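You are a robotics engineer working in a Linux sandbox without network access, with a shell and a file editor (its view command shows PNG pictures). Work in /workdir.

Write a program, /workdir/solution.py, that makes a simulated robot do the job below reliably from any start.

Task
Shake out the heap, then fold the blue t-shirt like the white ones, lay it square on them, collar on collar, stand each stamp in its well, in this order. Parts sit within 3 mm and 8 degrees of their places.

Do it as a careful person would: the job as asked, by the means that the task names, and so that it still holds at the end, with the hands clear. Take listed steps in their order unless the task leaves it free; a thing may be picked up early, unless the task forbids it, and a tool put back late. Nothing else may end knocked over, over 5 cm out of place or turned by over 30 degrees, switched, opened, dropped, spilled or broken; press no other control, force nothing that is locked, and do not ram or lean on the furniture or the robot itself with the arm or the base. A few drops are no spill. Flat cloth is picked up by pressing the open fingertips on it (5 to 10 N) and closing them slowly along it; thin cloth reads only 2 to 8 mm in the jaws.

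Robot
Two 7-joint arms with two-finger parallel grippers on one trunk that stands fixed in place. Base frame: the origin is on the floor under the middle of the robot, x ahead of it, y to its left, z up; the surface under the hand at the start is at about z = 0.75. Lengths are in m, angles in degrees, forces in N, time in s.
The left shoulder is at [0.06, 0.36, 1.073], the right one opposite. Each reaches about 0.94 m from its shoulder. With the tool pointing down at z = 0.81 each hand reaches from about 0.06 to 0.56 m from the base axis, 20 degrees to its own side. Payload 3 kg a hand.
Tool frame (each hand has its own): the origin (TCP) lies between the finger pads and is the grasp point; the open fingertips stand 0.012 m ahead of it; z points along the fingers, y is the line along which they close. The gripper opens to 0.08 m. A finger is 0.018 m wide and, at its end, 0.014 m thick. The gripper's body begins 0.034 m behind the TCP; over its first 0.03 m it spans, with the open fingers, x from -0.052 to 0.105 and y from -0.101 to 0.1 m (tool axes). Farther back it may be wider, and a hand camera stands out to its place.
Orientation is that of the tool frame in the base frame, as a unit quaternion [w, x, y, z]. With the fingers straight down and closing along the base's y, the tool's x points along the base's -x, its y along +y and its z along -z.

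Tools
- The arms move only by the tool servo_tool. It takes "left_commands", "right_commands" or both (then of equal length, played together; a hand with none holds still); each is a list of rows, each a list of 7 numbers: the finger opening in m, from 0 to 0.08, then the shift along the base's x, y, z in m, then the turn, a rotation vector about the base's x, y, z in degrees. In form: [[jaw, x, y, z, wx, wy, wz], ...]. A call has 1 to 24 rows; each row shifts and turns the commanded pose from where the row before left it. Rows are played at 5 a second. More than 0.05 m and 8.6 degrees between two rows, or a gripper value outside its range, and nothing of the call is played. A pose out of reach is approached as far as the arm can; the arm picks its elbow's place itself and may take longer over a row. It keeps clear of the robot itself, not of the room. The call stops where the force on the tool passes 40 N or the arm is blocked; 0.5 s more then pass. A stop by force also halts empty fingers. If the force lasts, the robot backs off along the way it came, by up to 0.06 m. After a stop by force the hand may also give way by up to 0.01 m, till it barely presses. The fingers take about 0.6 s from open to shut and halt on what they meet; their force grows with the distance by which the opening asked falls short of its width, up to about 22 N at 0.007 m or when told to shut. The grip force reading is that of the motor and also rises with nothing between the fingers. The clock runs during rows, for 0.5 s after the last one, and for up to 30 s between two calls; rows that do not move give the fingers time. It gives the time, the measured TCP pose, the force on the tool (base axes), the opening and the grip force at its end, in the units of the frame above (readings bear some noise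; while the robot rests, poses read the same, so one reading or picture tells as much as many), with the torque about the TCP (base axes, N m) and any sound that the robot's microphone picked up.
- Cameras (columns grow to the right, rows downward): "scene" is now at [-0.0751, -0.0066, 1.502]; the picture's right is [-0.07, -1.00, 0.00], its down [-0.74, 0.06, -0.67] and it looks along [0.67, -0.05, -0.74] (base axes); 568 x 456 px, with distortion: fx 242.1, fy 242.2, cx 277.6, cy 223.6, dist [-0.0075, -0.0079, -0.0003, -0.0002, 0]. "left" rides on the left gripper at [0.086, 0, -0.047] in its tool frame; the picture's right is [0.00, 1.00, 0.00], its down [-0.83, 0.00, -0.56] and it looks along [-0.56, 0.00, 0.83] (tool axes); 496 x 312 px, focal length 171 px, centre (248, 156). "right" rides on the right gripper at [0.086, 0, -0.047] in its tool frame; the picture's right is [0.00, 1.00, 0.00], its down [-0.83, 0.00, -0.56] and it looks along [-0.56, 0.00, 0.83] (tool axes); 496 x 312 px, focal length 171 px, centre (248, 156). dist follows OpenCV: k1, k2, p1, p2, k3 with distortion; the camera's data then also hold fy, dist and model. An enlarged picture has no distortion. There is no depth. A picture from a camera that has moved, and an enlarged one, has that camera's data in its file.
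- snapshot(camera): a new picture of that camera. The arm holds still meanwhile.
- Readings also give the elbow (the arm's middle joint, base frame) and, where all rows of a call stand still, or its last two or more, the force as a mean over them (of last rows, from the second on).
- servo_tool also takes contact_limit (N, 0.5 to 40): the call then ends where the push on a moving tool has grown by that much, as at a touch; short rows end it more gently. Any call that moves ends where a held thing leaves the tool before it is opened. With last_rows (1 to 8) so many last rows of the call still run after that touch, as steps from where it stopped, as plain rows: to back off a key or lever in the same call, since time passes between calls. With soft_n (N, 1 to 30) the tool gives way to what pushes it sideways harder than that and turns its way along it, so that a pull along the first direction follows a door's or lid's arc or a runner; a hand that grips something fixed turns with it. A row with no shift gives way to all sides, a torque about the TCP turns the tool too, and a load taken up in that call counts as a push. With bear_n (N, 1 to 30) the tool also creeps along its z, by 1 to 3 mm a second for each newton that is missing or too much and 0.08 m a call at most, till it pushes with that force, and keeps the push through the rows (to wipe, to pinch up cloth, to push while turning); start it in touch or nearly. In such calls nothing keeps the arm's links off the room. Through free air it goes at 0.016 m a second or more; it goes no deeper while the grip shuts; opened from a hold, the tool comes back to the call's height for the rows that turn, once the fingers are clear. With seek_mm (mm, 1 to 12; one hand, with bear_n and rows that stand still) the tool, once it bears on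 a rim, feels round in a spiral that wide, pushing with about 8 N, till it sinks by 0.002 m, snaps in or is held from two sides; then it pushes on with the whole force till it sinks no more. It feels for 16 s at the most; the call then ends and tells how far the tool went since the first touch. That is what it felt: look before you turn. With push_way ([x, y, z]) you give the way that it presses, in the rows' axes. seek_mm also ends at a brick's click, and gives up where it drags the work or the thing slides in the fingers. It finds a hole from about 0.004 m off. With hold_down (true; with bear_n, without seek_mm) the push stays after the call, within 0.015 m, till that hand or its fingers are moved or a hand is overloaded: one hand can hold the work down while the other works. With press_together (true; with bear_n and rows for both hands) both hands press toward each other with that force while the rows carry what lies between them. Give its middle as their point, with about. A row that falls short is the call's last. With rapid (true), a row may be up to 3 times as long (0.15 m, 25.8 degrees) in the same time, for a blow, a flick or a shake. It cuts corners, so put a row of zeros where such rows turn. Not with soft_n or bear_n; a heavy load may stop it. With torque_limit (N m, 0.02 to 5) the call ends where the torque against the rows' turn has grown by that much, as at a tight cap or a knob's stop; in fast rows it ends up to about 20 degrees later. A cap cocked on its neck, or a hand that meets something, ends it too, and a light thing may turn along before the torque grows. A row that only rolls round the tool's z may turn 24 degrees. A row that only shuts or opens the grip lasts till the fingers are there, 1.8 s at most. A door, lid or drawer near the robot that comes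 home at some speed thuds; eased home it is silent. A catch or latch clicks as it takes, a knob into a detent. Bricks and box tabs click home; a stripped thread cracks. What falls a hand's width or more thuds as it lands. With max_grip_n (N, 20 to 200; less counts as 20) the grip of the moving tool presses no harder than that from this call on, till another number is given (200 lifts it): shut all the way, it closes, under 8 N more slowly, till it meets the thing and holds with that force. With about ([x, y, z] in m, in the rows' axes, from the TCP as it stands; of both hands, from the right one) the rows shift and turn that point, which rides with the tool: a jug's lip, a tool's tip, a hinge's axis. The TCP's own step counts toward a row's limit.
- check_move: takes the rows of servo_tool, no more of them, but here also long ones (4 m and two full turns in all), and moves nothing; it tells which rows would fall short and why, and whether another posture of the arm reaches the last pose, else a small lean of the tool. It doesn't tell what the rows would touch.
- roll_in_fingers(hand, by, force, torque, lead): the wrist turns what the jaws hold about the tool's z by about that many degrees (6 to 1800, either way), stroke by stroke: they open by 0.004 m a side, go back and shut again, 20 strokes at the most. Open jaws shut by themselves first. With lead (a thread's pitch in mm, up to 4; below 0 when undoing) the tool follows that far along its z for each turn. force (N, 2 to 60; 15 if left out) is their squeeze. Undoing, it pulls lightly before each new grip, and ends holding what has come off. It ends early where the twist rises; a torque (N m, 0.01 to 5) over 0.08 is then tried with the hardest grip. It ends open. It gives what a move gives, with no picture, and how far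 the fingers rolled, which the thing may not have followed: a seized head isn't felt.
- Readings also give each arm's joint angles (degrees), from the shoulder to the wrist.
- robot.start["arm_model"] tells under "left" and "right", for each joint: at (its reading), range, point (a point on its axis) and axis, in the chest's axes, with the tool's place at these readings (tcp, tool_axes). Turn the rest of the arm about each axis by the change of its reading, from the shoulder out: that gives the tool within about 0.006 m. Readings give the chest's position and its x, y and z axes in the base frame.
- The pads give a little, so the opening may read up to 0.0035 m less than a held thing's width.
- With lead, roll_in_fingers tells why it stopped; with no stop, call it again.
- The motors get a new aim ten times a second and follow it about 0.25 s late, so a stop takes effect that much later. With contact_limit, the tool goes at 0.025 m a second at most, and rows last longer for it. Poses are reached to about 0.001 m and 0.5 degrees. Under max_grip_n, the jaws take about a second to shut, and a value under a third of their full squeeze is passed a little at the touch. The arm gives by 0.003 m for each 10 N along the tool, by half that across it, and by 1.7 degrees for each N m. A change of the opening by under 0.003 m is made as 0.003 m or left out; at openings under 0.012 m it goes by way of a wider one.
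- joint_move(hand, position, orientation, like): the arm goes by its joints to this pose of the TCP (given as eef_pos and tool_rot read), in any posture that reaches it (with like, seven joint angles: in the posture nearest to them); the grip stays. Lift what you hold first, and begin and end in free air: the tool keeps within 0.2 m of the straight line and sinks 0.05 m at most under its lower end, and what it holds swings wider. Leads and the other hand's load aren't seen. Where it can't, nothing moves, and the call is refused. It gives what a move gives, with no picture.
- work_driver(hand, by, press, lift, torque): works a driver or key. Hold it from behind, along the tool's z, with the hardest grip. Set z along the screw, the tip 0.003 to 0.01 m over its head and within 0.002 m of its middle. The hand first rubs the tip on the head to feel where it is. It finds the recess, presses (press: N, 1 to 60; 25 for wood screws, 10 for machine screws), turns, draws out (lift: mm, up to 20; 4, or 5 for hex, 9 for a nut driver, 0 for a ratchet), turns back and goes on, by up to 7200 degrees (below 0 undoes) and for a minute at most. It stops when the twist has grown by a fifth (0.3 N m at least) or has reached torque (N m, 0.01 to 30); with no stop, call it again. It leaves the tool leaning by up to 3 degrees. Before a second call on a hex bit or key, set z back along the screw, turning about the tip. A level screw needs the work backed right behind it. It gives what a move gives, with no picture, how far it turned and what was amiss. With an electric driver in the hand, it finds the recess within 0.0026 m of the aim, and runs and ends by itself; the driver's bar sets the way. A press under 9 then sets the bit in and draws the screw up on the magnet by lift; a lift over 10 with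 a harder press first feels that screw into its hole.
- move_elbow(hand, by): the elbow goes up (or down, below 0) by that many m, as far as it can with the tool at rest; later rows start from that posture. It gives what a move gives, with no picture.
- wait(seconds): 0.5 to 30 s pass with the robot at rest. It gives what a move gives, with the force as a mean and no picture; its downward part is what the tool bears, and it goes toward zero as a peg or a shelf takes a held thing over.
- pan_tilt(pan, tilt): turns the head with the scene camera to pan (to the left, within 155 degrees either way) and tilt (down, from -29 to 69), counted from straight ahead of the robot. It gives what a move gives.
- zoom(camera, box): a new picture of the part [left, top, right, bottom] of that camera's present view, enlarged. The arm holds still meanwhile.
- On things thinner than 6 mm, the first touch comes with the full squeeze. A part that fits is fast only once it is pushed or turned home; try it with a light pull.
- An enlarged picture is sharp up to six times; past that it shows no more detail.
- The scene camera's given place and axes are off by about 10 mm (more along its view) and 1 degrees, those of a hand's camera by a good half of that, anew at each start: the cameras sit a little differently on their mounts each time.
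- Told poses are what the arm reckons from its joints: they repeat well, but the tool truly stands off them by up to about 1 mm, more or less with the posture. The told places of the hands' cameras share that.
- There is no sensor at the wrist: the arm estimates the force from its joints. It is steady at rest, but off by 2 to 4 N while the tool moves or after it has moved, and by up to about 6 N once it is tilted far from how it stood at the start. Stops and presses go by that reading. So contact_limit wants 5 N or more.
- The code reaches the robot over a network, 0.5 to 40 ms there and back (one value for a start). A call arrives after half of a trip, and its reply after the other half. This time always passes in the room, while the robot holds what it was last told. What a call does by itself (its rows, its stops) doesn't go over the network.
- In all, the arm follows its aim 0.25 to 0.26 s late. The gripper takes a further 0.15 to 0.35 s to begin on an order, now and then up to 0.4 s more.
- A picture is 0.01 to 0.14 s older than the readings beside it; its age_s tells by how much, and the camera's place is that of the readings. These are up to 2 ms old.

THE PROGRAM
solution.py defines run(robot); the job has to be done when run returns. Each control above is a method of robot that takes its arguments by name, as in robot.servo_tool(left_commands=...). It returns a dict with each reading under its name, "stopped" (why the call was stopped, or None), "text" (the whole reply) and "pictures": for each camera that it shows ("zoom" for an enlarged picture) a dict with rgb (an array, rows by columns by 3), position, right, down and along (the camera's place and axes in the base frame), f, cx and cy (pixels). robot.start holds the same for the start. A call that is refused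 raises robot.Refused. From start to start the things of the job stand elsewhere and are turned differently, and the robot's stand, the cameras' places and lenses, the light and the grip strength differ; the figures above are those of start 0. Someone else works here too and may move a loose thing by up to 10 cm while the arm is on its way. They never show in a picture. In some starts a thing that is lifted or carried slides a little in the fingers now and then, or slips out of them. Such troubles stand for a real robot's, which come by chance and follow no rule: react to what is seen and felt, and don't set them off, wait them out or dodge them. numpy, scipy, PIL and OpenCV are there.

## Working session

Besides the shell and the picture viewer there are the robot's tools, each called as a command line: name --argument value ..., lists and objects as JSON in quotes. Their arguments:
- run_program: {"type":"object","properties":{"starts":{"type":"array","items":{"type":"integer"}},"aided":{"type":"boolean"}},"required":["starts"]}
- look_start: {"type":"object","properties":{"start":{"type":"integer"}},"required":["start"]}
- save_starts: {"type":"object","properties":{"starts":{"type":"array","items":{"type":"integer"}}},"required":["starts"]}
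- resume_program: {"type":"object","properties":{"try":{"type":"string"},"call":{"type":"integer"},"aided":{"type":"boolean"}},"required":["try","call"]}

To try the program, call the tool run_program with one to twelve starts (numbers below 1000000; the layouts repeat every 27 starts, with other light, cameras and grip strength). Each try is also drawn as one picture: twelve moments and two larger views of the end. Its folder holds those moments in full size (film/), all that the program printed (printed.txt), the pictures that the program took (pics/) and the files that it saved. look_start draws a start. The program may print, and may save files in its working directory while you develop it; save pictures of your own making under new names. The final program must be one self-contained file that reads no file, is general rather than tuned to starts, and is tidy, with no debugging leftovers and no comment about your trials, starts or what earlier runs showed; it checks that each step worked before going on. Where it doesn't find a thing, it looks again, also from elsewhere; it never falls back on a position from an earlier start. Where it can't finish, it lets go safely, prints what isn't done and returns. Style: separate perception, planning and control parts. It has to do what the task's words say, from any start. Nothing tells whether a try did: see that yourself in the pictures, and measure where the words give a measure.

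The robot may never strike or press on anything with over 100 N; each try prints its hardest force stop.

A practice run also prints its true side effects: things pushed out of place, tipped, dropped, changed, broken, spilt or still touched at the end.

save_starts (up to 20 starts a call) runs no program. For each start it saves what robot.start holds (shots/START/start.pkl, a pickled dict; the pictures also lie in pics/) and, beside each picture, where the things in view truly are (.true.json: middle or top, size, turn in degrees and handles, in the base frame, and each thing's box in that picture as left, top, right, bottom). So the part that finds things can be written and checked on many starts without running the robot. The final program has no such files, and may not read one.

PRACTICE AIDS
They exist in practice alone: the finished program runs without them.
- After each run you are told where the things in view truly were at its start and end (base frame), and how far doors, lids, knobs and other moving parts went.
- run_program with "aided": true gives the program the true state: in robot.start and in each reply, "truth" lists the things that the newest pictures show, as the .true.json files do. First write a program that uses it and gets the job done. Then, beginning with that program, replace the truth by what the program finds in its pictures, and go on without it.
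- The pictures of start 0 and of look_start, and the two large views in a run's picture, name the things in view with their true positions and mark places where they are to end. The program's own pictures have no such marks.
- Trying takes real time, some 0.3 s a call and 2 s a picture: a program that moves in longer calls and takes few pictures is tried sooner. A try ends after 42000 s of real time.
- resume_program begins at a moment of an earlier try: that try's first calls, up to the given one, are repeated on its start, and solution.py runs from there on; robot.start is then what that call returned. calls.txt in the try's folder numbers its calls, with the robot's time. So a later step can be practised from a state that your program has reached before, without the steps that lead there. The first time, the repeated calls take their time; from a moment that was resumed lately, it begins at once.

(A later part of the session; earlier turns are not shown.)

```bash
cd /workdir && cat src/d3_shirt_plan.py src/e4_shirt.py
```

```text
OPEN_EDGE = Polynomial([0.158, -0.02])
FOLDED_EDGE = Polynomial([0.082, 0.012])
CREASE = 0.202
TILTS = np.array(list(product((0, -8, -15, 8, 16, 22, 28, 34, 40, 46), (0, -15, 15))))
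COST_LIMIT = 12.0
LIFT = ((0.02, 0.045), (0.04, 0.11), (0.095, 0.2), (0.1, 0.28))
DRAPE = ((0.53, 1.14), (0.47, 0.93), (0.185, 0.73), (-0.145, 0.43), (-0.38, 0.18))


@dataclass
class Grip:
    """The path of the fingertips from a pinch on, the opening before it, and the hand's wished heading."""
    path: np.ndarray
    jaw: float
    az: float
    slack: float = 45.0
    period: float = 180.0


@dataclass
class Stance:
    """A heading with which a hand may follow a grip. Poses, their costs and the balls that cover the arm are
    listed by point of the path and by tilt; raised has the balls for the hand's way in and out."""
    cost: float
    poses: Pose
    costs: np.ndarray
    balls: np.ndarray
    raised: np.ndarray

    @cached_property
    def least_cost(self):
        return self.cost + path_cost(self.costs.min(axis=1))


def path_cost(costs):
    return 0.8 * costs[0] + 0.7 * max(costs)


def best_stances(hand, grip, present, obstacles):
    lean, roll = TILTS.T
    tips = 0.012 * np.cos(np.radians(lean)) + 0.008 * np.sin(np.radians(abs(lean)))
    stances = []
    for az in np.round(wrist_middle(hand, grip.path[0]) / 15) * 15 + grip.az % 15 + np.arange(-180, 166, 15):
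        poses = Pose(grip.path[:, None] + tips[:, None] * UP, az, lean, roll, grip.jaw)
        balls, raised = (arm_balls(hand, poses.but(p=p))[0] for p in (poses.p, poses.p * [1, 1, 0] + TRAVEL_HEIGHT * UP))
        costs = (pose_cost(hand, poses, obstacles) + np.maximum(0, -lean) / 30
                 + 500 * np.maximum(0, TABLE + 0.05 - balls[..., :5, 2].min(axis=-1)))
        costs[0] += np.where(roll == 0, np.maximum(0, lean - 28) / 6, np.inf)
        cost = abs(az - present.az) / 300 + (wrap(az - grip.az, grip.period) / grip.slack) ** 2
        stances.append(Stance(cost, poses, costs, balls, raised))
    return sorted(stances, key=lambda stance: stance.least_cost)[:18]


def crowding(first, second):
    """The cost of two arms' closeness, for each pair of their sets of balls."""
    gaps = cdist(first[..., :3].reshape(-1, 3), second[..., :3].reshape(-1, 3)).reshape(first.shape[:2] + second.shape[:2])
    gaps = ((gaps - second[0, :, 3]).min(axis=3) - first[0, :, 3:]).min(axis=1)
    return 40 * np.maximum(0, 0.06 - gaps) + 1000 * np.maximum(0, 0.038 - gaps)


def choose_tilts(stances):
    """The cost and each hand's poses if, point by point, the hands take the best tilts for their stances."""
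    count, chosen, totals = len(stances[0].costs), [], []
    for point in range(count):
        costs = [stance.costs[point] + (np.sum((TILTS - TILTS[chosen[-1][i]]) ** 2, axis=1) / 400 if chosen else 0)
                 for i, stance in enumerate(stances)]
        fair = [np.nonzero(cost < cost.min() + 5)[0] for cost in costs]
        total = costs[0][fair[0]]
        if len(stances) == 2:
            crowded = crowding(stances[0].balls[point, fair[0]], stances[1].balls[point, fair[1]])
            if point in (0, count - 1):
                crowded = np.maximum(crowded, crowding(stances[0].raised[point, fair[0]], stances[1].raised[point, fair[1]]))
            total = total[:, None] + costs[1][fair[1]] + crowded
        chosen.append([tilts[i] for tilts, i in zip(fair, np.unravel_index(total.argmin(), total.shape))])
        totals.append(total.min())
    return (sum(stance.cost for stance in stances) + path_cost(totals),
            [[Pose(stance.poses.p[point, tilt], stance.poses.az, *TILTS[tilt], stance.poses.jaw) for point, tilt in enumerate(tilts)]
             for stance, tilts in zip(stances, zip(*chosen))])


def plan_grips(grips, choices, present, obstacles):
    """The cost and each hand's poses for doing the grips at the same time, with the best choice of hands for them."""
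    least, plan = np.inf, None
    for hands in choices:
        for stances in product(*[best_stances(hand, grip, present[hand], obstacles) for hand, grip in zip(hands, grips)]):
            if sum(stance.least_cost for stance in stances) < least:
                cost, poses = choose_tilts(stances)
                if cost < least:
                    least, plan = cost, dict(zip(hands, poses))
    LOG("    plan", round(least, 1), {h[0]: (round(q[0].az), [int(p.lean) for p in q[::3]], [int(p.roll) for p in q if p.roll]) for h, q in plan.items()})  #D
    return least, plan


def tip_grip(hand, point, inward):
    """Pinches a corner so that the cloth will lead toward the other hand when both point ahead."""
    return Grip(point + np.outer((0.001, 0.06), UP), 0.035, inward + (70 if hand == "left" else -90), period=360)


def arc(start, end, height):
    angles = np.linspace(0, np.pi, 7)[:, None]
    return start + (end - start) * (1 - np.cos(angles)) / 2 + height * np.linalg.norm(end - start) / 2 * np.sin(angles) * UP


def floor_at(points, board):
    """The height of what lies under points: the table, or the board that has this corner."""
    offset = np.asarray(points)[..., :2] - board
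    return TABLE + BOARD[2] * np.all((offset > 0) & (offset < BOARD[:2]), axis=-1)


def folding_place(edge, board, obstacles):
    """Where the open shirt is best laid: its hem far but in reach, its collar on the table, and clear of other things."""
    def cost(frame):
        outline = frame.world(np.c_[SHIRT, np.zeros(len(SHIRT))])
        overlap = depth_inside(outline, obstacles).max() + 0.025
        reach = [np.linalg.norm((frame.world([0.016, y, 0]) - SHOULDER[hand])[:2]) for hand, y in (("left", -0.07), ("right", -0.145))]
        excess = np.array([overlap / 0.015, (reach[0] - 0.85) / 0.01, (reach[1] - 0.845) / 0.015,
                           (edge + 0.02 - outline[:, 0].min()) / 0.025, (outline[:, 1].max() + 0.01 - board[1]) / 0.05])
        return np.sum(np.maximum(0, excess) ** 2) + 10 * max(reach)

    return min((Body([x, board[1] - y, CLOTH], turn(180 * UP))
                for x in np.arange(0.77, 0.95, 0.005) for y in np.arange(0.16, 0.27, 0.005)), key=cost)


def holding_reach(z):
    return np.interp(z, (0.8, 1.0, 1.2, 1.37), (0.885, 0.925, 0.925, 0.885))


def holding_pose(hand, point):
    """The pose in which a hand holds cloth up at a point."""
    line = np.asarray(point) - SHOULDER[hand]
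    reach = np.linalg.norm(line[:2])
    lean = np.interp(reach, (0.55, 0.88), (0, 40)) + np.interp(point[2], (0.85, 1.35), (0, np.interp(reach, (0.35, 0.6), (10, 50))))
    return Pose(point - max(0, reach - holding_reach(point[2])) * unit(at_height(line, 0)), heading(line) + 5 * SIDE[hand], lean, jaw=0)


def holding_leg(middle, width, step):
    """Both hands side by side about a middle, or as near to it as both reach."""
    ahead = SHOULDER["left"][0] + np.sqrt(holding_reach(middle[2]) ** 2 - (abs(middle[1]) + SHOULDER["left"][1] - width / 2) ** 2)
    spots = {hand: [min(middle[0], ahead), middle[1] + SIDE[hand] * width / 2, middle[2]] for hand in HANDS}
    return {**{hand: holding_pose(hand, np.array(spot)) for hand, spot in spots.items()}, "step": step}


def corner_grip(point):
    """Pinches a corner of the hem."""
    return Grip(np.array([at_height(point, TABLE + 0.001), at_height(point, TABLE + 0.06)]), 0.035, 0, period=360)


def side_grips(outline, frame, side, edge, board, obstacles):
    """Folds over the sleeve and the hem's corner on one side, as far as they stick out, and strokes them down."""
    def room(spot):
        level = np.ptp(floor_at(spot[:2] + ring(4, 0.014, 0.042, 45), board)) == 0 and spot[0] > edge + 0.012
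        return min(0.03, ball_gap(balls_at(spot[None] + 0.01 * UP, 0), obstacles)) + level

    local = frame.local(outline) * [1, side, 1]
    sleeve = np.argmax(np.where((local[:, 0] > 0.22) & (outline[:, 0] > edge + 0.012), local[:, 1] + 0.15 * local[:, 0], -1))
    hem = np.argmax(np.where(local[:, 0] < 0.15, local[:, 1] - 0.7 * local[:, 0], -1))
    grips = []
    for index, bend, stroke, insets in ((sleeve, 0.014, 0.05, np.linspace((0.003, 0.022), (-0.021, 0.086), 9)),
                                        (hem, 0.022, 0.035, [(-0.018, 0.014)])):
        excess = local[index, 1] - FOLDED_EDGE(local[index, 0])
        start = max((frame.world((local[index] - [*inset, 0]) * [1, side, 1]) for inset in insets
                     if inset[1] < max(0.025, excess - 0.04)), key=room)
        if excess > 0.05:
            way = 2 * (side * frame.local(start)[1] - FOLDED_EDGE(local[index, 0]) - bend)
            ends = (way, 0.026), (way + stroke, 0.019)
        else:
            ends = (1.7 * excess, 0.016), (1.7 * excess, 0.03)
        if excess > 0.018:
            goal, out = (at_height(start - side * way * frame.R[:, 1], TABLE + height) for way, height in ends)
            start = at_height(start, floor_at(start, board) + 0.001)
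            grips.append(Grip(np.vstack([arc(start, goal, 0.7), out]), 0.035, heading(frame.R[:, 0]), 60))
    return grips


def end_corners(outline, frame):
    """How far from the axis of a panel, which points toward the robot, each hand pinches the panel's far end."""
    return {hand: -SIDE[hand] * (side_edge(outline, frame, -SIDE[hand], np.array([0.03]))[0] - 0.016) for hand in HANDS}


def hem_grips(outline, frame):
    """Folds the lower part of the long strip over toward the collar."""
    over = arc(np.array([0.016, 0, 0.02]), np.array([2 * CREASE - 0.016, 0, 0.03]), 0.7)
    return [Grip(frame.world(np.vstack([[0.016, 0, -0.001], over, over[-1] + 0.03 * UP]) + [0, y, 0]), 0.032, heading(frame.R[:, 1]), 90)
            for y in end_corners(outline, frame).values()]


def hinging_pose(hand, point, ahead):
    """The pose in which a hand holds its corner of the fold of a packet that lies along a heading."""
    if hand == "right":
        return Pose(point, ahead - 90, np.interp(point[2], (TABLE + 0.03, TABLE + 0.1), (-10, -24)), jaw=0.04)
    return Pose(point, ahead - 50, np.interp(np.linalg.norm((point - SHOULDER[hand])[:2]), (0.84, 0.9), (24, 42)), jaw=0.04)


def stacking_plan(outline, packet, length, pile):
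    """Each hand's poses that take the packet by its fold and hang it over the pile, and those that lay it down face up."""
    corners, hanging, laying = end_corners(outline, packet), {}, {}
    for hand, y in corners.items():
        across = SIDE[hand] * (corners["right"] - corners["left"]) / 2
        over, *laying[hand] = [hinging_pose(hand, pile.world([x, across, z]), heading(pile.R[:, 0])) for x, z in length * np.array(DRAPE)]
        hanging[hand] = [hinging_pose(hand, packet.world([x, y, z]), heading(-packet.R[:, 0])) for x, z in ((0.016, 0.014), *LIFT)] + [over]
    return hanging, laying


def stacking_cost(pile, outline, edge):
    """How badly the pile would lie for both hands to lay on it the packet with this outline; under 1 is good."""
    reach = [np.linalg.norm((pile.world([x * PILE_LENGTH, 0.075, 0]) - SHOULDER["left"])[:2]) for x, _ in (DRAPE[0], DRAPE[-1])]
    rim = pile_outline(pile)
    excess = np.array([(reach[0] - 0.885) / 0.02, (reach[1] - 0.845) / 0.02, (abs(heading(pile.R[:, 0]) - 4) - 4) / 25,
                       (depth_inside(outline[::8], rim).max() + 0.035) / 0.025, (edge + 0.01 - rim[:, 0].min()) / 0.025])
    return np.linalg.norm(np.maximum(0, excess))


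def pushing_pose(pile, side, lean, along, across, height):
    """The right hand's pose with its fingertips' front edges at a place beside the pile, facing its left (side 1) or right."""
    cos, sin = direction(lean)
    point = pile.world([along, -side * (across + 0.009 * cos + 0.012 * sin), 0])
    return Pose(at_height(point, height + 0.012 * cos - 0.009 * sin), heading(pile.R[:, 0]) - 180 - 90 * side, lean)


def tucking_poses(outline, pile, side):
    """The right hand's poses that tuck in cloth hanging over the pile's right (side 1) or left edge, if there is any."""
    local = pile.local(outline) * [1, -side, 1] - [0, PILE_WIDTH / 2, 0]
    over = local[:, 1].max()
    if over < 0.012:
        return []
    along = np.clip(np.average(local[:, 0], weights=np.maximum(0, local[:, 1] - over / 2)), -0.05, 0.05)
    return [pushing_pose(pile, side, 38, along, PILE_WIDTH / 2 + across, PILE_TOP + height)
            for across, height in ((over + 0.02, 0), (0.012, 0.012), (-0.01, 0.014), (-0.01, 0.014), (0.03, 0.014))]


def plan_push(pile, side, lean, cost):
    """The right hand's poses that push the pile sideways (1: to its left) with both fingertips, along the arc
    whose end has the least cost, and where the pile will then lie."""
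    def pose(body, line):
        return pushing_pose(body, side, lean, np.clip(line, -0.05, 0.025), PILE_WIDTH / 2, TABLE + 0.011)

    options = []
    for drift, bend in product(range(-24, 25, 6), np.linspace(-5, 5, 11)):
        line = 0.012 * side * bend - np.tan(np.radians(drift)) * PILE_WIDTH / 2
        if -0.08 < line < 0.062:
            step = Body(at_height(0.01 * direction(side * (90 - drift)), 0), turn(np.degrees(0.01 * bend) * UP))
            track = list(accumulate([step] * 32, combined, initial=pile))
            effort = pose_cost("right", pose(pile, line)) + abs(drift) / 100 + abs(bend) / 30
            costs = np.array([cost(body) for body in track[1:]])
            setbacks = np.maximum.accumulate(costs - np.minimum.accumulate(costs))
            options += [(costs[n] + n / 40 + effort, line, track[:n + 2]) for n in np.nonzero(setbacks < 0.5)[0]]
    _, line, track = min(options, key=lambda option: option[0])
    return [pose(pile, line).but(by=-0.025 * side * pile.R[:, 1])] + [pose(body, line) for body in track[::-2][::-1]], track[-1]
class ClothHands:
    """Pinches, carries and releases cloth."""

    def __init__(self, table):
        self.table, self.arms, self.eyes = table, table.arms, table.eyes

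    def holding(self):
        return [hand for hand in HANDS if self.arms.pose[hand].jaw == 0 and self.arms.width(hand) > 0.0012]

    def press(self, poses):
        """Sets the open fingertips on the cloth till they press on it."""
        arms = self.arms
        high, low = ({hand: pose.but(by=height * UP) for hand, pose in poses.items()} for height in (0.065, 0.018))
        arms.run(*arms.way_to(high), {**low, "rows": 3}, low)
        free = {hand: arms.force(hand)[2] for hand in poses}
        for _ in range(4):
            arms.attempt({**poses, "step": 0.006})
            push = {hand: arms.force(hand)[2] - free[hand] for hand in poses}
            LOG("    press", {h[0]: (arms.tool(h).p.round(4).tolist(), round(float(f), 1)) for h, f in push.items()})  #D
            poses = {hand: arms.pose[hand].but(by=0.0003 * (force - 8) * UP) for hand, force in push.items() if not 4 < force < 16}
            if not poses:
                return

    def follow(self, plan, jaw=0.0):
        return self.arms.attempt(*[{**{hand: pose.but(jaw=jaw) for hand, pose in zip(plan, poses)}, "step": 0.04}
                                   for poses in zip(*plan.values())], max_grip_n=200)
< truncated lines 275-359 >
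...ay."""
        self.hang(hand, start)
        spots = ((start, 0.51), (start + 0.3 * way, 0.43), (start + way, end_height))
        self.arms.run(*[{hand: holding_pose(hand, at_height(spot, TABLE + height)), "step": 0.06} for spot, height in spots])

    def take_lowest(self, hand):
        """The free hand takes the corner that hangs lowest from the other one."""
        holder = other_hand(hand)
        start, way = self.middle + [0.05, 0.015 - 0.075 * SIDE[holder], 0], np.array([-0.17, 0.31 * SIDE[holder], 0])
        self.arms.park(hand)
        self.trail(holder, start, way, 0.26)
        outline = shirt_outline([self.eyes.look(hand, start + 0.15 * way, 0.34, 0.32, az=0, lean=24)], start, reach=0.25)
        if outline is None:
            raise Trouble("the shirt does not trail on the table")
        return self.take_tip(hand, [corner_at(outline, np.argmin(outline @ way))])

    def stretch(self):
        """Holds the shirt taut between the hands and shakes it.

        Returns their distance, the shape in which the shirt hangs and whether its front faces the robot."""
        arms, middle = self.arms, np.array([self.middle[0] - 0.09, self.middle[1], TABLE + 0.5])
        width = np.clip(np.linalg.norm(arms.pose["left"].p - arms.pose["right"].p) + 0.03, 0.3, 0.4)
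        arms.run(holding_leg(middle, width, 0.08))
        apart = {hand: arms.pose[hand].but(by=[0, SIDE[hand] * (0.56 - width) / 2, 0]) for hand in HANDS}
        arms.attempt({**apart, "step": 0.01}, contact_limit=5.5)
        width = arms.tool("left").p[1] - arms.tool("right").p[1] - 0.015
        arms.run(*[holding_leg(middle + [shift, 0, shift], width, 0.14) for shift in (0, 0.05, -0.03, 0.05, -0.03, 0)])
        spots = hanging_spots(arms.tool("left").p, arms.tool("right").p)
        arms.call("wait", seconds=0.5)
        view = self.eyes.see("scene", middle - 0.17 * UP, 0.62)
        LOG("  stretch", round(width, 3), [NEAR(arms.tool(h).p) for h in HANDS])  #D
        if len(self.holding()) < 2:
            raise Trouble("the shirt slipped out of the fingers")
        return width, hanging_shape(view, spots), shows_print(view, spots)

    def lay(self, width, way, height):
        """Draws the stretched shirt over the table, away from the robot (way 1) or toward it (-1)."""
        spots = ((-0.25, 0.41, 0.08), (-0.2, 0.28, 0.06), (0.04, 0.09, 0.06), (0.14, height, 0.04))
        self.arms.run(*[holding_leg(at_height(self.middle + [way * x, 0, 0], TABLE + z), width, step) for x, z, step in spots])

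    def take_free_sleeve(self, hem_hand, width, crosswise):
        """Lays out the shirt held by a cuff and the hem, and takes the other cuff; returns the hand that takes it.

        If the shirt is held crosswise, by the wrong cuff for that hand, both hands let go and that hand takes it."""
        hand = other_hand(hem_hand) if crosswise else hem_hand
        self.lay(width, 1, 0.075)
        self.release(*{hand, hem_hand})
        if crosswise:
            self.arms.park(hem_hand)
        near = self.middle + [-0.05, 0.07 * SIDE[hem_hand], 0]
        outline = shirt_outline([self.eyes.look(hand, near, 0.36, 0.33, az=0, lean=24)], near, reach=0.25)
        if outline is not None:
            way = np.where(outline[:, 0] < self.middle[0], outline @ [-1, SIDE[hem_hand], 0], -np.inf)
            self.take_tip(hand, [corner_at(outline, np.argmax(way))])
        return hand

    def hold_by_cuffs(self, toward):
        """Changes grip till the shirt hangs from both cuffs; returns the distance of the hands."""
        newest = "right"
        for _ in range(16):
            holding = self.holding()
            LOG(" holding", holding, STATE(self.arms))  #D
            with suppress(Trouble):
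                if not holding:
                    self.pick_up(toward)
                elif len(holding) == 1:
                    newest = other_hand(holding[0])
                    self.take_lowest(newest)
                else:
                    width, shape, front = self.stretch()
                    if width > 0.37 and hangs_square(shape):
                        return width
                    match = {hand: diagonal_match(shape, hand) + 0.1 * (hand == newest) for hand in HANDS}
                    LOG("    match", np.round(list(match.values()), 2))  #D
                    if width > 0.42 and max(match.values()) > 0.62:
                        newest = self.take_free_sleeve(max(HANDS, key=match.get), width, front)
                    else:
                        self.release(other_hand(newest))
        raise Trouble("the shirt could not be taken by its cuffs")

    def hang_by_hem(self):
        """Takes the hem of the laid shirt by its corners and shakes the shirt out; returns the distance of the hands."""
        for _ in range(3):
            corners = find_hem(self.top_view(self.middle + [0.02, 0, 0], 0.54)[1])
            if corners is None:
                raise Trouble("the hem does not lie flat")
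            plan = plan_grips([corner_grip(corners[hand]) for hand in HANDS], [HANDS], self.arms.pose, self.table.obstacles())[1]
            LOG("  hem", [(NEAR(q[0].p), round(float(q[0].p[0]), 2)) for q in plan.values()])  #D
            if self.carry(plan):
                break
            self.release(*HANDS)
        else:
            raise Trouble("the hem could not be picked up")
        hem, width = (corners["left"] + corners["right"]) / 2, np.linalg.norm(corners["left"] - corners["right"]) - 0.015
        spots = ((0.13, 0.2, 0.06), (0.23, 0.36, 0.06), *[(0.23, z, 0.1) for z in (0.58, 0.48, 0.58, 0.48, 0.58, 0.48)])
        self.arms.run(*[holding_leg(hem + [-x, 0, z], width, step) for x, z, step in spots])
        if len(self.holding()) < 2:
            raise Trouble("the hem slipped out of the fingers")
        return width

    def spread(self, width):
        """Lays the shirt that hangs by its hem down from the collar on; returns the frame at the middle of the hem."""
        place = folding_place(self.table.edge, self.table.board, self.table.obstacles())
        LOG("place", place.p.round(3), "edge", self.table.edge)  #D
        spots = ((0.44, 0.46, 0.05), (0.43, 0.41, 0.03), (0.35, 0.34, 0.05), (0.14, 0.13, 0.05), (0.017, 0.025, 0.04))
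        self.arms.run(*[holding_leg(place.world([x, 0, z]), width, step) for x, z, step in spots])
        self.release(*HANDS)
        return place

    def lay_open(self):
        """Returns the frame at the middle of the hem, and the outline of the open shirt."""
        toward = np.zeros(3)
        for _ in range(4):
            try:
                self.lay(self.hold_by_cuffs(toward), -1, 0.065)
                self.release(*HANDS)
                frame = self.spread(self.hang_by_hem())
                view, outline = self.top_view(frame.world([0.19, 0, 0]), 0.56)
                LOG("  open", TRUTH.get("blue t-shirt", {}).get("lies_open"))  #D
                if shows_print(view, level_grid(frame.world([0.27, 0, 0]), 0.09, STEP)):
                    toward = np.array([-0.1, 0.2, 0])
                elif outline_area(outline) > 0.095:
                    return frame, outline
            except Trouble as trouble:
                LOG("TROUBLE", trouble)  #D
                self.free_hands()
                toward = np.array([-0.1, -0.2, 0])
        raise Trouble("the blue shirt could not be laid open")

    def free_hands(self):
        """Lays down what the hands still hold in the middle of the free table."""
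        if len(self.holding()) == 2:
            self.arms.attempt(holding_leg(at_height(self.middle, TABLE + 0.45), 0.28, 0.06))
            self.release("left")
        for hand in self.holding():
            with suppress(Trouble):
                self.arms.park(other_hand(hand))
                self.trail(hand, self.middle + [0.14, 0, 0], np.array([-0.25, 0, 0]), 0.035)
        self.arms.let_go()


class Folding(ClothHands):
    """Folds the open shirt to a packet that lies face down."""

    def fold_sides(self, frame, outline):
        """Returns the long strip's frame and outline."""
        table, edges = self.table, {1: OPEN_EDGE, -1: OPEN_EDGE}
        for side in (1, -1):
            frame = fit_panel(outline, frame, 0.21, edges)
            for _ in range(3):
                grips = side_grips(outline, frame, side, table.edge, table.board, table.obstacles())
                LOG("  side", side, frame.p.round(3), round(heading(frame.R[:, 0])), (side_edge(outline, frame, side, np.arange(0.02, 0.41, 0.06)) * 1000).round(), len(grips))  #D
                if not grips:
                    break
                self.fold(grips, 0.018)
                outline = self.top_view(frame.world([0.19, 0, 0]), 0.56)[1]
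                frame = fit_panel(outline, frame, 0.21, {-side: edges[-side]})
            edges[side] = FOLDED_EDGE
        frame = fit_panel(outline, frame, 0.34, edges)
        length, width, _ = np.ptp(frame.local(outline), axis=0)
        if length < 0.33 or width > 0.25:
            raise Trouble("the sides of the shirt did not stay folded")
        return frame, outline

    def fold_hem(self, frame, outline):
        """Returns the packet's outline, the frame at the middle of its fold, and its length."""
        for _ in range(3):
            self.fold(hem_grips(outline, frame), 0.035)
            outline, hem = self.top_view(frame.world([0.3, 0, 0]), 0.4)[1], frame
            frame = fit_panel(outline, frame, 0.13, {1: FOLDED_EDGE, -1: FOLDED_EDGE})
            length = SHIRT[:, 0].max() + 0.01 - hem.local(frame.p)[0]
            LOG("  packet", frame.p.round(3), round(heading(frame.R[:, 0])), round(length, 3), frame.local(outline).min(0).round(3)[1], frame.local(outline).max(0).round(3)[:2])  #D
            if abs(length - PILE_LENGTH) < 0.04:
                return outline, frame, length
            if length < 0.4:
                break
        raise Trouble("the hem could not be folded up")


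class Stacking(ClothHands):
    """Lays the packet on the pile, which is pushed into the reach of both hands for that and back afterwards."""

    def __init__(self, table):
        super().__init__(table)
        self.home = None

    def push(self, poses):
        """Brings the right hand down to the first pose and on through the others."""
        self.arms.park("left")
        self.arms.travel(right=poses[0].but(z=TRAVEL_HEIGHT + 0.07))
        self.arms.unwind("right")
        self.arms.attempt(*[{"right": pose, "step": 0.035} for pose in (poses[0], *poses)])

    def push_pile(self, side, lean, cost):
        """Pushes the pile to where its cost is least; False if there is nothing to gain."""
        arms, table = self.arms, self.table
        poses, pushed = plan_push(table.pile, side, lean, cost)
        if cost(pushed) > cost(table.pile) - 0.6:
            return False
        self.push([*poses, poses[-1]])
        LOG("    pushed", STATE(arms).split("|")[1])  #D
        pushed = combined(arms.tool("right"), relative(tool_body(poses[-1]), pushed))
        table.pile = Body(at_height(pushed.p, PILE_TOP), turn(heading(pushed.R[:, 0]) * UP))
        back = arms.pose["right"].but(by=at_height(-0.03 * direction(arms.pose["right"].az), 0))
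        arms.run(*[{"right": pose, "step": 0.035} for pose in (back, back, back.but(z=TRAVEL_HEIGHT + 0.03))])
        return True

    def fetch_pile(self, outline):
        """Pushes the pile next to the packet that has this outline."""
        table = self.table
        table.find_pile()
        self.home = self.home or table.pile
        for _ in range(3):
            LOG("  pile", table.pile.p.round(3), round(heading(table.pile.R[:, 0])), stacking_cost(table.pile, outline, table.edge).round(1))  #D
            if not self.push_pile(1, 14, lambda pile: stacking_cost(pile, outline, table.edge)):
                break
            table.find_pile()
        if stacking_cost(table.pile, outline, table.edge) > 3:
            raise Trouble("the pile could not be brought into the reach of both hands")

    def return_pile(self, load=None):
        """Pushes the pile back to where it lay; load is the frame of the packet on it, in the pile's own."""
        def cost(pile):
            return np.hypot(np.linalg.norm(pile.p - self.home.p) / 0.02, turn_vector(pile.R @ self.home.R.T)[2] / 10)

        table = self.table
        for lean in (27, 20, 14):
            if self.home is None or cost(table.pile) < 1.2 or not self.push_pile(-1, lean, cost):
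                return
            if load is None:
                with suppress(Trouble):
                    table.find_pile()
            else:
                table.pile = combined(self.inspect(load)[2], relative(load, Body(np.zeros(3), np.eye(3))))
            LOG("  returned", table.pile.p.round(3), round(heading(table.pile.R[:, 0])), round(cost(table.pile), 1))  #D

    def inspect(self, load):
        """A view of the packet that lies about at load on the pile, its outline, and the frame at the middle of its fold."""
        pile = self.table.pile
        view, outline = self.top_view(pile.p, 0.38, ON_PILE)
        LOG("  stacked", (1000 * overhangs(outline, pile)).round().tolist(), round(stacking_miss(outline, pile), 3), TRUTH.get("blue t-shirt", {}).get("top_z"))  #D
        return view, outline, fit_panel(outline, combined(pile, load), 0.17, {1: FOLDED_EDGE, -1: FOLDED_EDGE})

    def lay_on_pile(self, outline, packet, length):
        hanging, laying = stacking_plan(outline, packet, length, self.table.pile)
        for _ in range(3):
            if self.carry(hanging):
                break
            if self.arms.pose["right"].p[2] > TRAVEL_HEIGHT:
                raise Trouble("the folded shirt did not get over the pile")
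            self.release(*HANDS, jaw=0.04)
        else:
            raise Trouble("the folded shirt could not be picked up")
        self.eyes.see("scene", self.table.pile.world([0.1, 0, 0.12]), 0.42)  #D
        self.arms.call("wait", seconds=1.0)
        self.eyes.see("scene", self.table.pile.world([0.1, 0, 0.12]), 0.42)  #D
        if not self.follow(laying):
            raise Trouble("the folded shirt could not be laid down")
        self.release(*HANDS, jaw=0.04)

    def stack(self, outline, packet, length):
        """Returns by how much the stacked shirt misses the pile's edges or size."""
        self.fetch_pile(outline)
        self.lay_on_pile(outline, packet, length)
        pile, load = self.table.pile, Body([-PILE_LENGTH / 2, 0, 0], np.eye(3))
        view, outline, packet = self.inspect(load)
        for side in (1, -1):
            if stacking_miss(outline, pile) < 0.07 and (poses := tucking_poses(outline, pile, side)):
                self.push(poses)
                view, outline, packet = self.inspect(load)
        miss = stacking_miss(outline, pile) if shows_print(view, level_grid(at_height(pile.p, ON_PILE), 0.09, STEP)) else np.inf
        self.return_pile(relative(pile, packet) if miss < 0.06 else None)
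        return miss
```

```bash
cd /workdir && cat dev/strip.py; ls runs/021_start0/*.png | tail -n +43 | head -20 | tr '\n' ' '; python dev/strip.py v/a.png 230 'lay_open|fold_|lay_on_pile|inspect\.' runs/021_start{0,2,5,14,15,16}
```

```text
import sys,glob,re
from PIL import Image, ImageDraw
# usage: strip.py out width regex run_dirs...   one row per run
out,w,pat=sys.argv[1],int(sys.argv[2]),re.compile(sys.argv[3]); rows=[[f for f in sorted(glob.glob(d+'/p[0-9]*.png')) if pat.search(f.split('/')[-1])] for d in sys.argv[4:]]
h=max(int(w*Image.open(f).height/Image.open(f).width) for r in rows for f in r); M=Image.new('RGB',(w*max(map(len,rows)),h*len(rows)))
for j,r in enumerate(rows):
    for i,f in enumerate(r):
        im=Image.open(f).convert('RGB'); im=im.resize((w,int(w*im.height/im.width)),Image.LANCZOS); p=f.split('/')
        ImageDraw.Draw(im).text((2,2),p[-2].split('start')[-1]+' '+p[-1][1:-4],fill=(255,0,0)); M.paste(im,(i*w,j*h))
M.save(out)
runs/021_start0/p042_lay_open.png runs/021_start0/p043_fold_sides.png runs/021_start0/p044_fold_sides.png runs/021_start0/p045_fold_sides.png runs/021_start0/p046_fold_hem.png runs/021_start0/p047_find_pile.png runs/021_start0/p048_find_pile.png runs/021_start0/p049_lay_on_pile.png runs/021_start0/p050_lay_on_pile.png runs/021_start0/p051_inspect.png runs/021_start0/p052_inspect.png runs/021_start0/p053_inspect.png runs/021_start0/p054_check_holder.png runs/021_start0/p055_check_holder.png runs/021_start0/p056_inspect_stamp.png runs/021_start0/p057_inspect_stamp.png runs/021_start0/p058_take.png runs/021_start0/p059_in_hand.png runs/021_start0/p060_insert.png runs/021_start0/p061_in_hand.png 
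```

View /workdir/v/a.png

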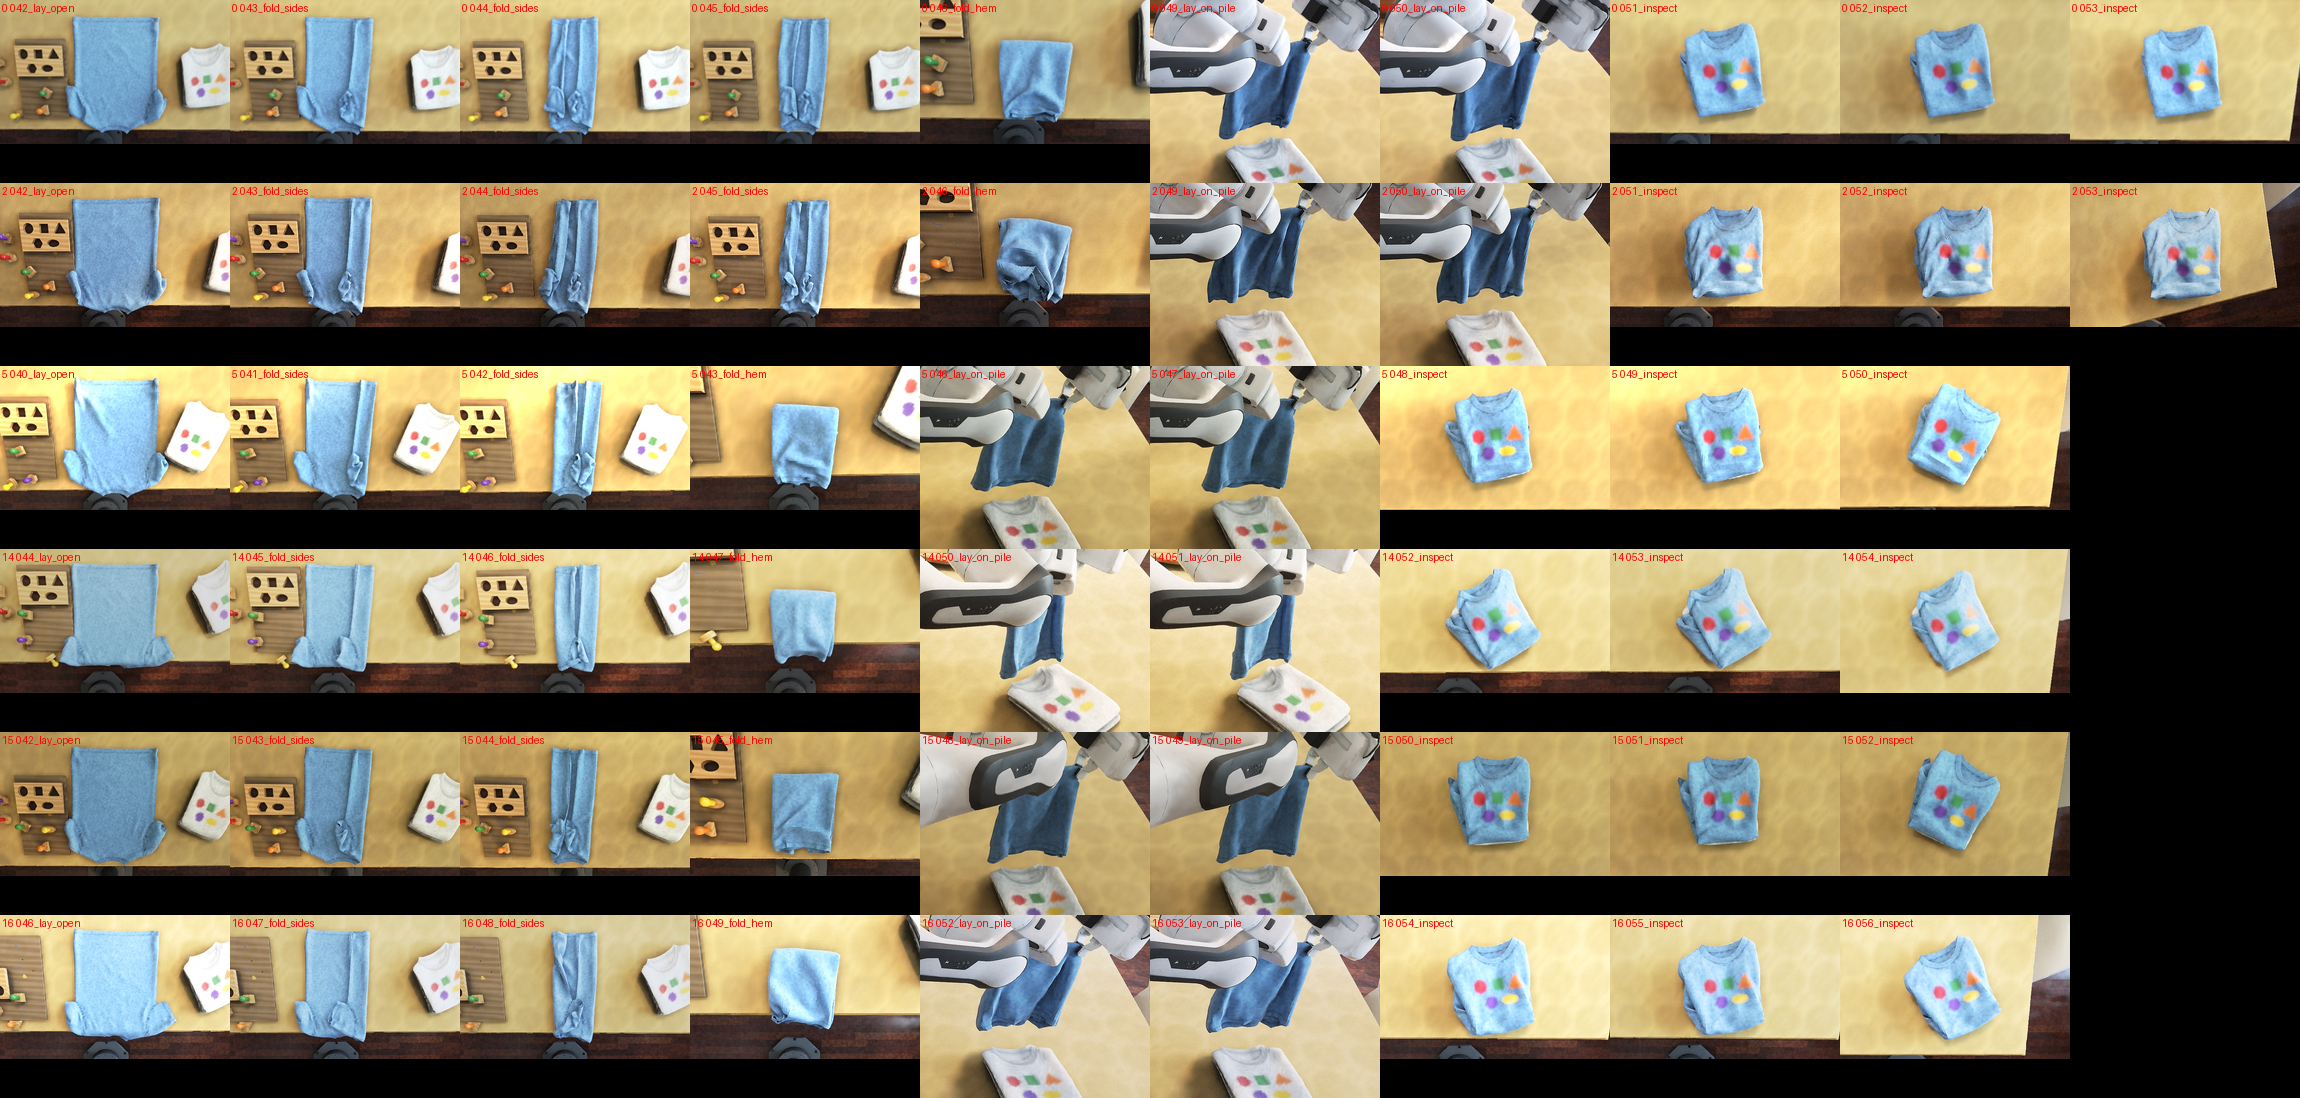

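```bash
cd /workdir && python dev/strip.py v/a.png 230 'lay_open|fold_|lay_on_pile|inspect\.' runs/021_start{9,10,20,21,24,25}; grep -h "stacked\|packet\|TROUBLE" runs/021_start{0,2,5,14,15,16,9,10,20,21,24,25}/log.txt | cut -c1-150
```

```text
289/4485   packet [ 0.59  -0.148  0.755] 177 0.216 -0.097 [0.22  0.099]
325/5005   stacked [[-7.0, -3.0], [-1.0, 14.0]] 0.014 0.827
333/5060   stacked [[-7.0, -2.0], [-0.0, 13.0]] 0.013 0.827
342/5173   stacked [[-5.0, -8.0], [-0.0, 12.0]] 0.012 0.827
277/4156   packet [ 0.625 -0.126  0.755] 172 0.223 -0.1 [0.221 0.097]
319/4914   stacked [[-2.0, 7.0], [4.0, 13.0]] 0.02 0.829
329/4985   stacked [[-2.0, 7.0], [3.0, 13.0]] 0.02 0.829
341/5136   stacked [[3.0, 0.0], [-1.0, 16.0]] 0.017 0.829
241/3055   packet [ 0.611 -0.116  0.755] 174 0.217 -0.089 [0.222 0.09 ]
276/3735   stacked [[-7.0, -5.0], [-0.0, 26.0]] 0.026 0.829
283/3789   stacked [[-7.0, -4.0], [-1.0, 24.0]] 0.024 0.829
294/3992   stacked [[-4.0, -6.0], [-0.0, 10.0]] 0.01 0.828
292/4517   packet [ 0.617 -0.132  0.755] -180 0.214 -0.087 [0.198 0.089]
331/5145   stacked [[-8.0, -1.0], [-5.0, 14.0]] 0.022 0.84
343/5205   stacked [[-8.0, 0.0], [-4.0, 13.0]] 0.022 0.84
352/5315   stacked [[-3.0, -3.0], [-6.0, 8.0]] 0.02 0.839
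269/4086   packet [ 0.561 -0.038  0.755] 178 0.214 -0.087 [0.22  0.089]
317/4849   stacked [[-11.0, 2.0], [5.0, 15.0]] 0.017 0.833
324/4903   stacked [[-11.0, 2.0], [6.0, 14.0]] 0.016 0.833
335/5059   stacked [[-4.0, -1.0], [5.0, 18.0]] 0.018 0.833
286/3885   packet [ 0.642 -0.095  0.755] 174 0.23 -0.093 [0.206 0.099]
322/4507   stacked [[10.0, 0.0], [-5.0, 25.0]] 0.025 0.83
329/4554   stacked [[10.0, 1.0], [-5.0, 23.0]] 0.024 0.83
338/4696   stacked [[13.0, -4.0], [-5.0, 19.0]] 0.019 0.83
287/3732   packet [ 0.589 -0.171  0.755] -178 0.214 -0.09 [0.218 0.09 ]
324/4385   stacked [[-9.0, 9.0], [1.0, 29.0]] 0.038 0.834
338/4458   stacked [[-9.0, 9.0], [1.0, 29.0]] 0.038 0.834
347/4607   stacked [[-5.0, 5.0], [-2.0, 21.0]] 0.027 0.833
275/3964   packet [ 0.626 -0.1    0.755] 173 0.22 -0.087 [0.228 0.09 ]
310/4691   stacked [[2.0, -8.0], [-1.0, 29.0]] 0.029 0.831
320/4748   stacked [[2.0, -8.0], [-2.0, 28.0]] 0.028 0.831
329/4871   stacked [[1.0, -14.0], [-1.0, 17.0]] 0.017 0.831
270/4054   packet [ 0.622 -0.11   0.755] -179 0.215 -0.086 [0.197 0.089]
306/4693   stacked [[-9.0, -13.0], [-9.0, 13.0]] 0.018 0.831
319/4766   stacked [[-9.0, -14.0], [-8.0, 13.0]] 0.017 0.831
328/4869   stacked [[-7.0, -27.0], [-11.0, 14.0]] 0.027 0.83
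296/4409   packet [ 0.563 -0.192  0.755] 180 0.215 -0.089 [0.225 0.089]
338/5159   stacked [[7.0, -11.0], [-12.0, 5.0]] 0.021 0.836
350/5256   stacked [[6.0, -19.0], [-15.0, 12.0]] 0.023 0.836
282/4413   packet [ 0.576 -0.17   0.755] 177 0.217 -0.089 [0.228 0.094]
320/4981   stacked [[-6.0, -4.0], [-4.0, 10.0]] 0.01 0.829
336/5154   stacked [[-9.0, -13.0], [-1.0, 16.0]] 0.016 0.829
256/3808   packet [ 0.563 -0.216  0.755] 178 0.216 -0.087 [0.233 0.088]
293/4521   stacked [[0.0, -10.0], [-2.0, 21.0]] 0.021 0.83
302/4575   stacked [[-0.0, -10.0], [-2.0, 21.0]] 0.021 0.83
312/4730   stacked [[2.0, -16.0], [-6.0, 28.0]] 0.028 0.83
```

View /workdir/v/a.png

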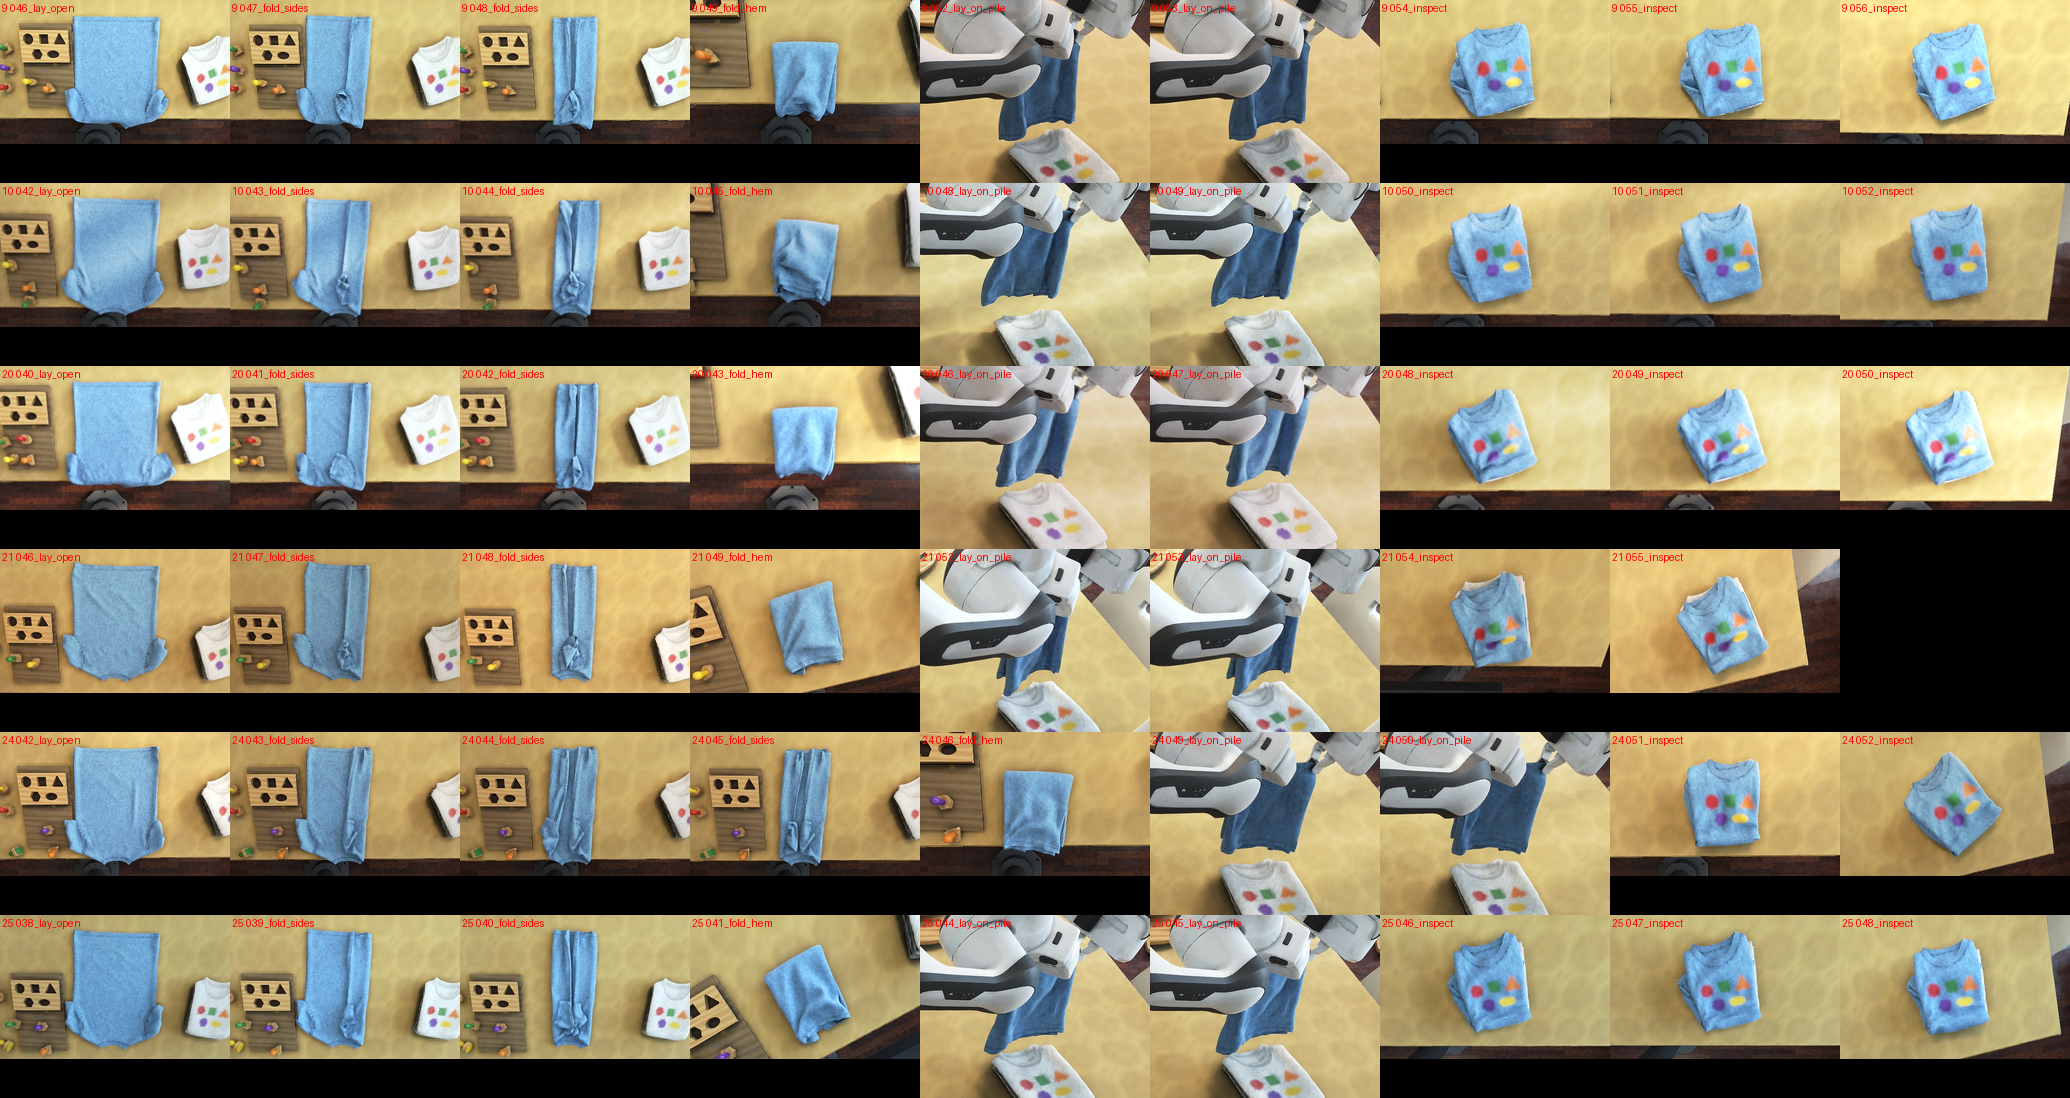

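```bash
cd /workdir && ls runs/021_start0/film; python dev/m.py v/a.png 4 0.8 runs/021_start0/p050* runs/021_start5/p047* runs/021_start15/p049* runs/021_start10/p049* runs/021_start9/p053* runs/021_start25/p045* runs/021_start24/p050* runs/021_start2/p050* 2>&1 | tail -1; cat dev/m.py
```

```text
00_0s.png
01_17s.png
02_40s.png
03_65s.png
04_90s.png
05_116s.png
06_139s.png
07_178s.png
08_233s.png
09_296s.png
10_367s.png
11_450s.png
PIL.UnidentifiedImageError: cannot identify image file 'runs/021_start0/p050_lay_on_pile.pkl'
import sys
from PIL import Image, ImageDraw
# usage: m.py out cols scale files...
out,cols,sc=sys.argv[1],int(sys.argv[2]),float(sys.argv[3]); fs=sys.argv[4:]
ims=[Image.open(f).convert('RGB') for f in fs]
ims=[i.resize((int(i.width*sc),int(i.height*sc)),Image.LANCZOS) for i in ims]
w=max(i.width for i in ims); h=max(i.height for i in ims)
M=Image.new('RGB',(w*cols,h*((len(ims)+cols-1)//cols)))
for k,(i,f) in enumerate(zip(ims,fs)):
    p=f.split('/'); ImageDraw.Draw(i).text((3,3),(p[1] if len(p)>2 else '')+' '+p[-1],fill=(255,0,0)); M.paste(i,((k%cols)*w,(k//cols)*h))
M.save(out)
```

```bash
cd /workdir && python dev/m.py v/a.png 4 0.8 runs/021_start0/p050*g runs/021_start5/p047*g runs/021_start15/p049*g runs/021_start10/p049*g runs/021_start9/p053*g runs/021_start25/p045*g runs/021_start24/p050*g runs/021_start2/p050*g; python -c "
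from PIL import Image
print(Image.open('runs/021_start0/film.png').size, Image.open('runs/021_start0/film/11_450s.png').size)"
```

```text
(1280, 1000) (640, 400)
```

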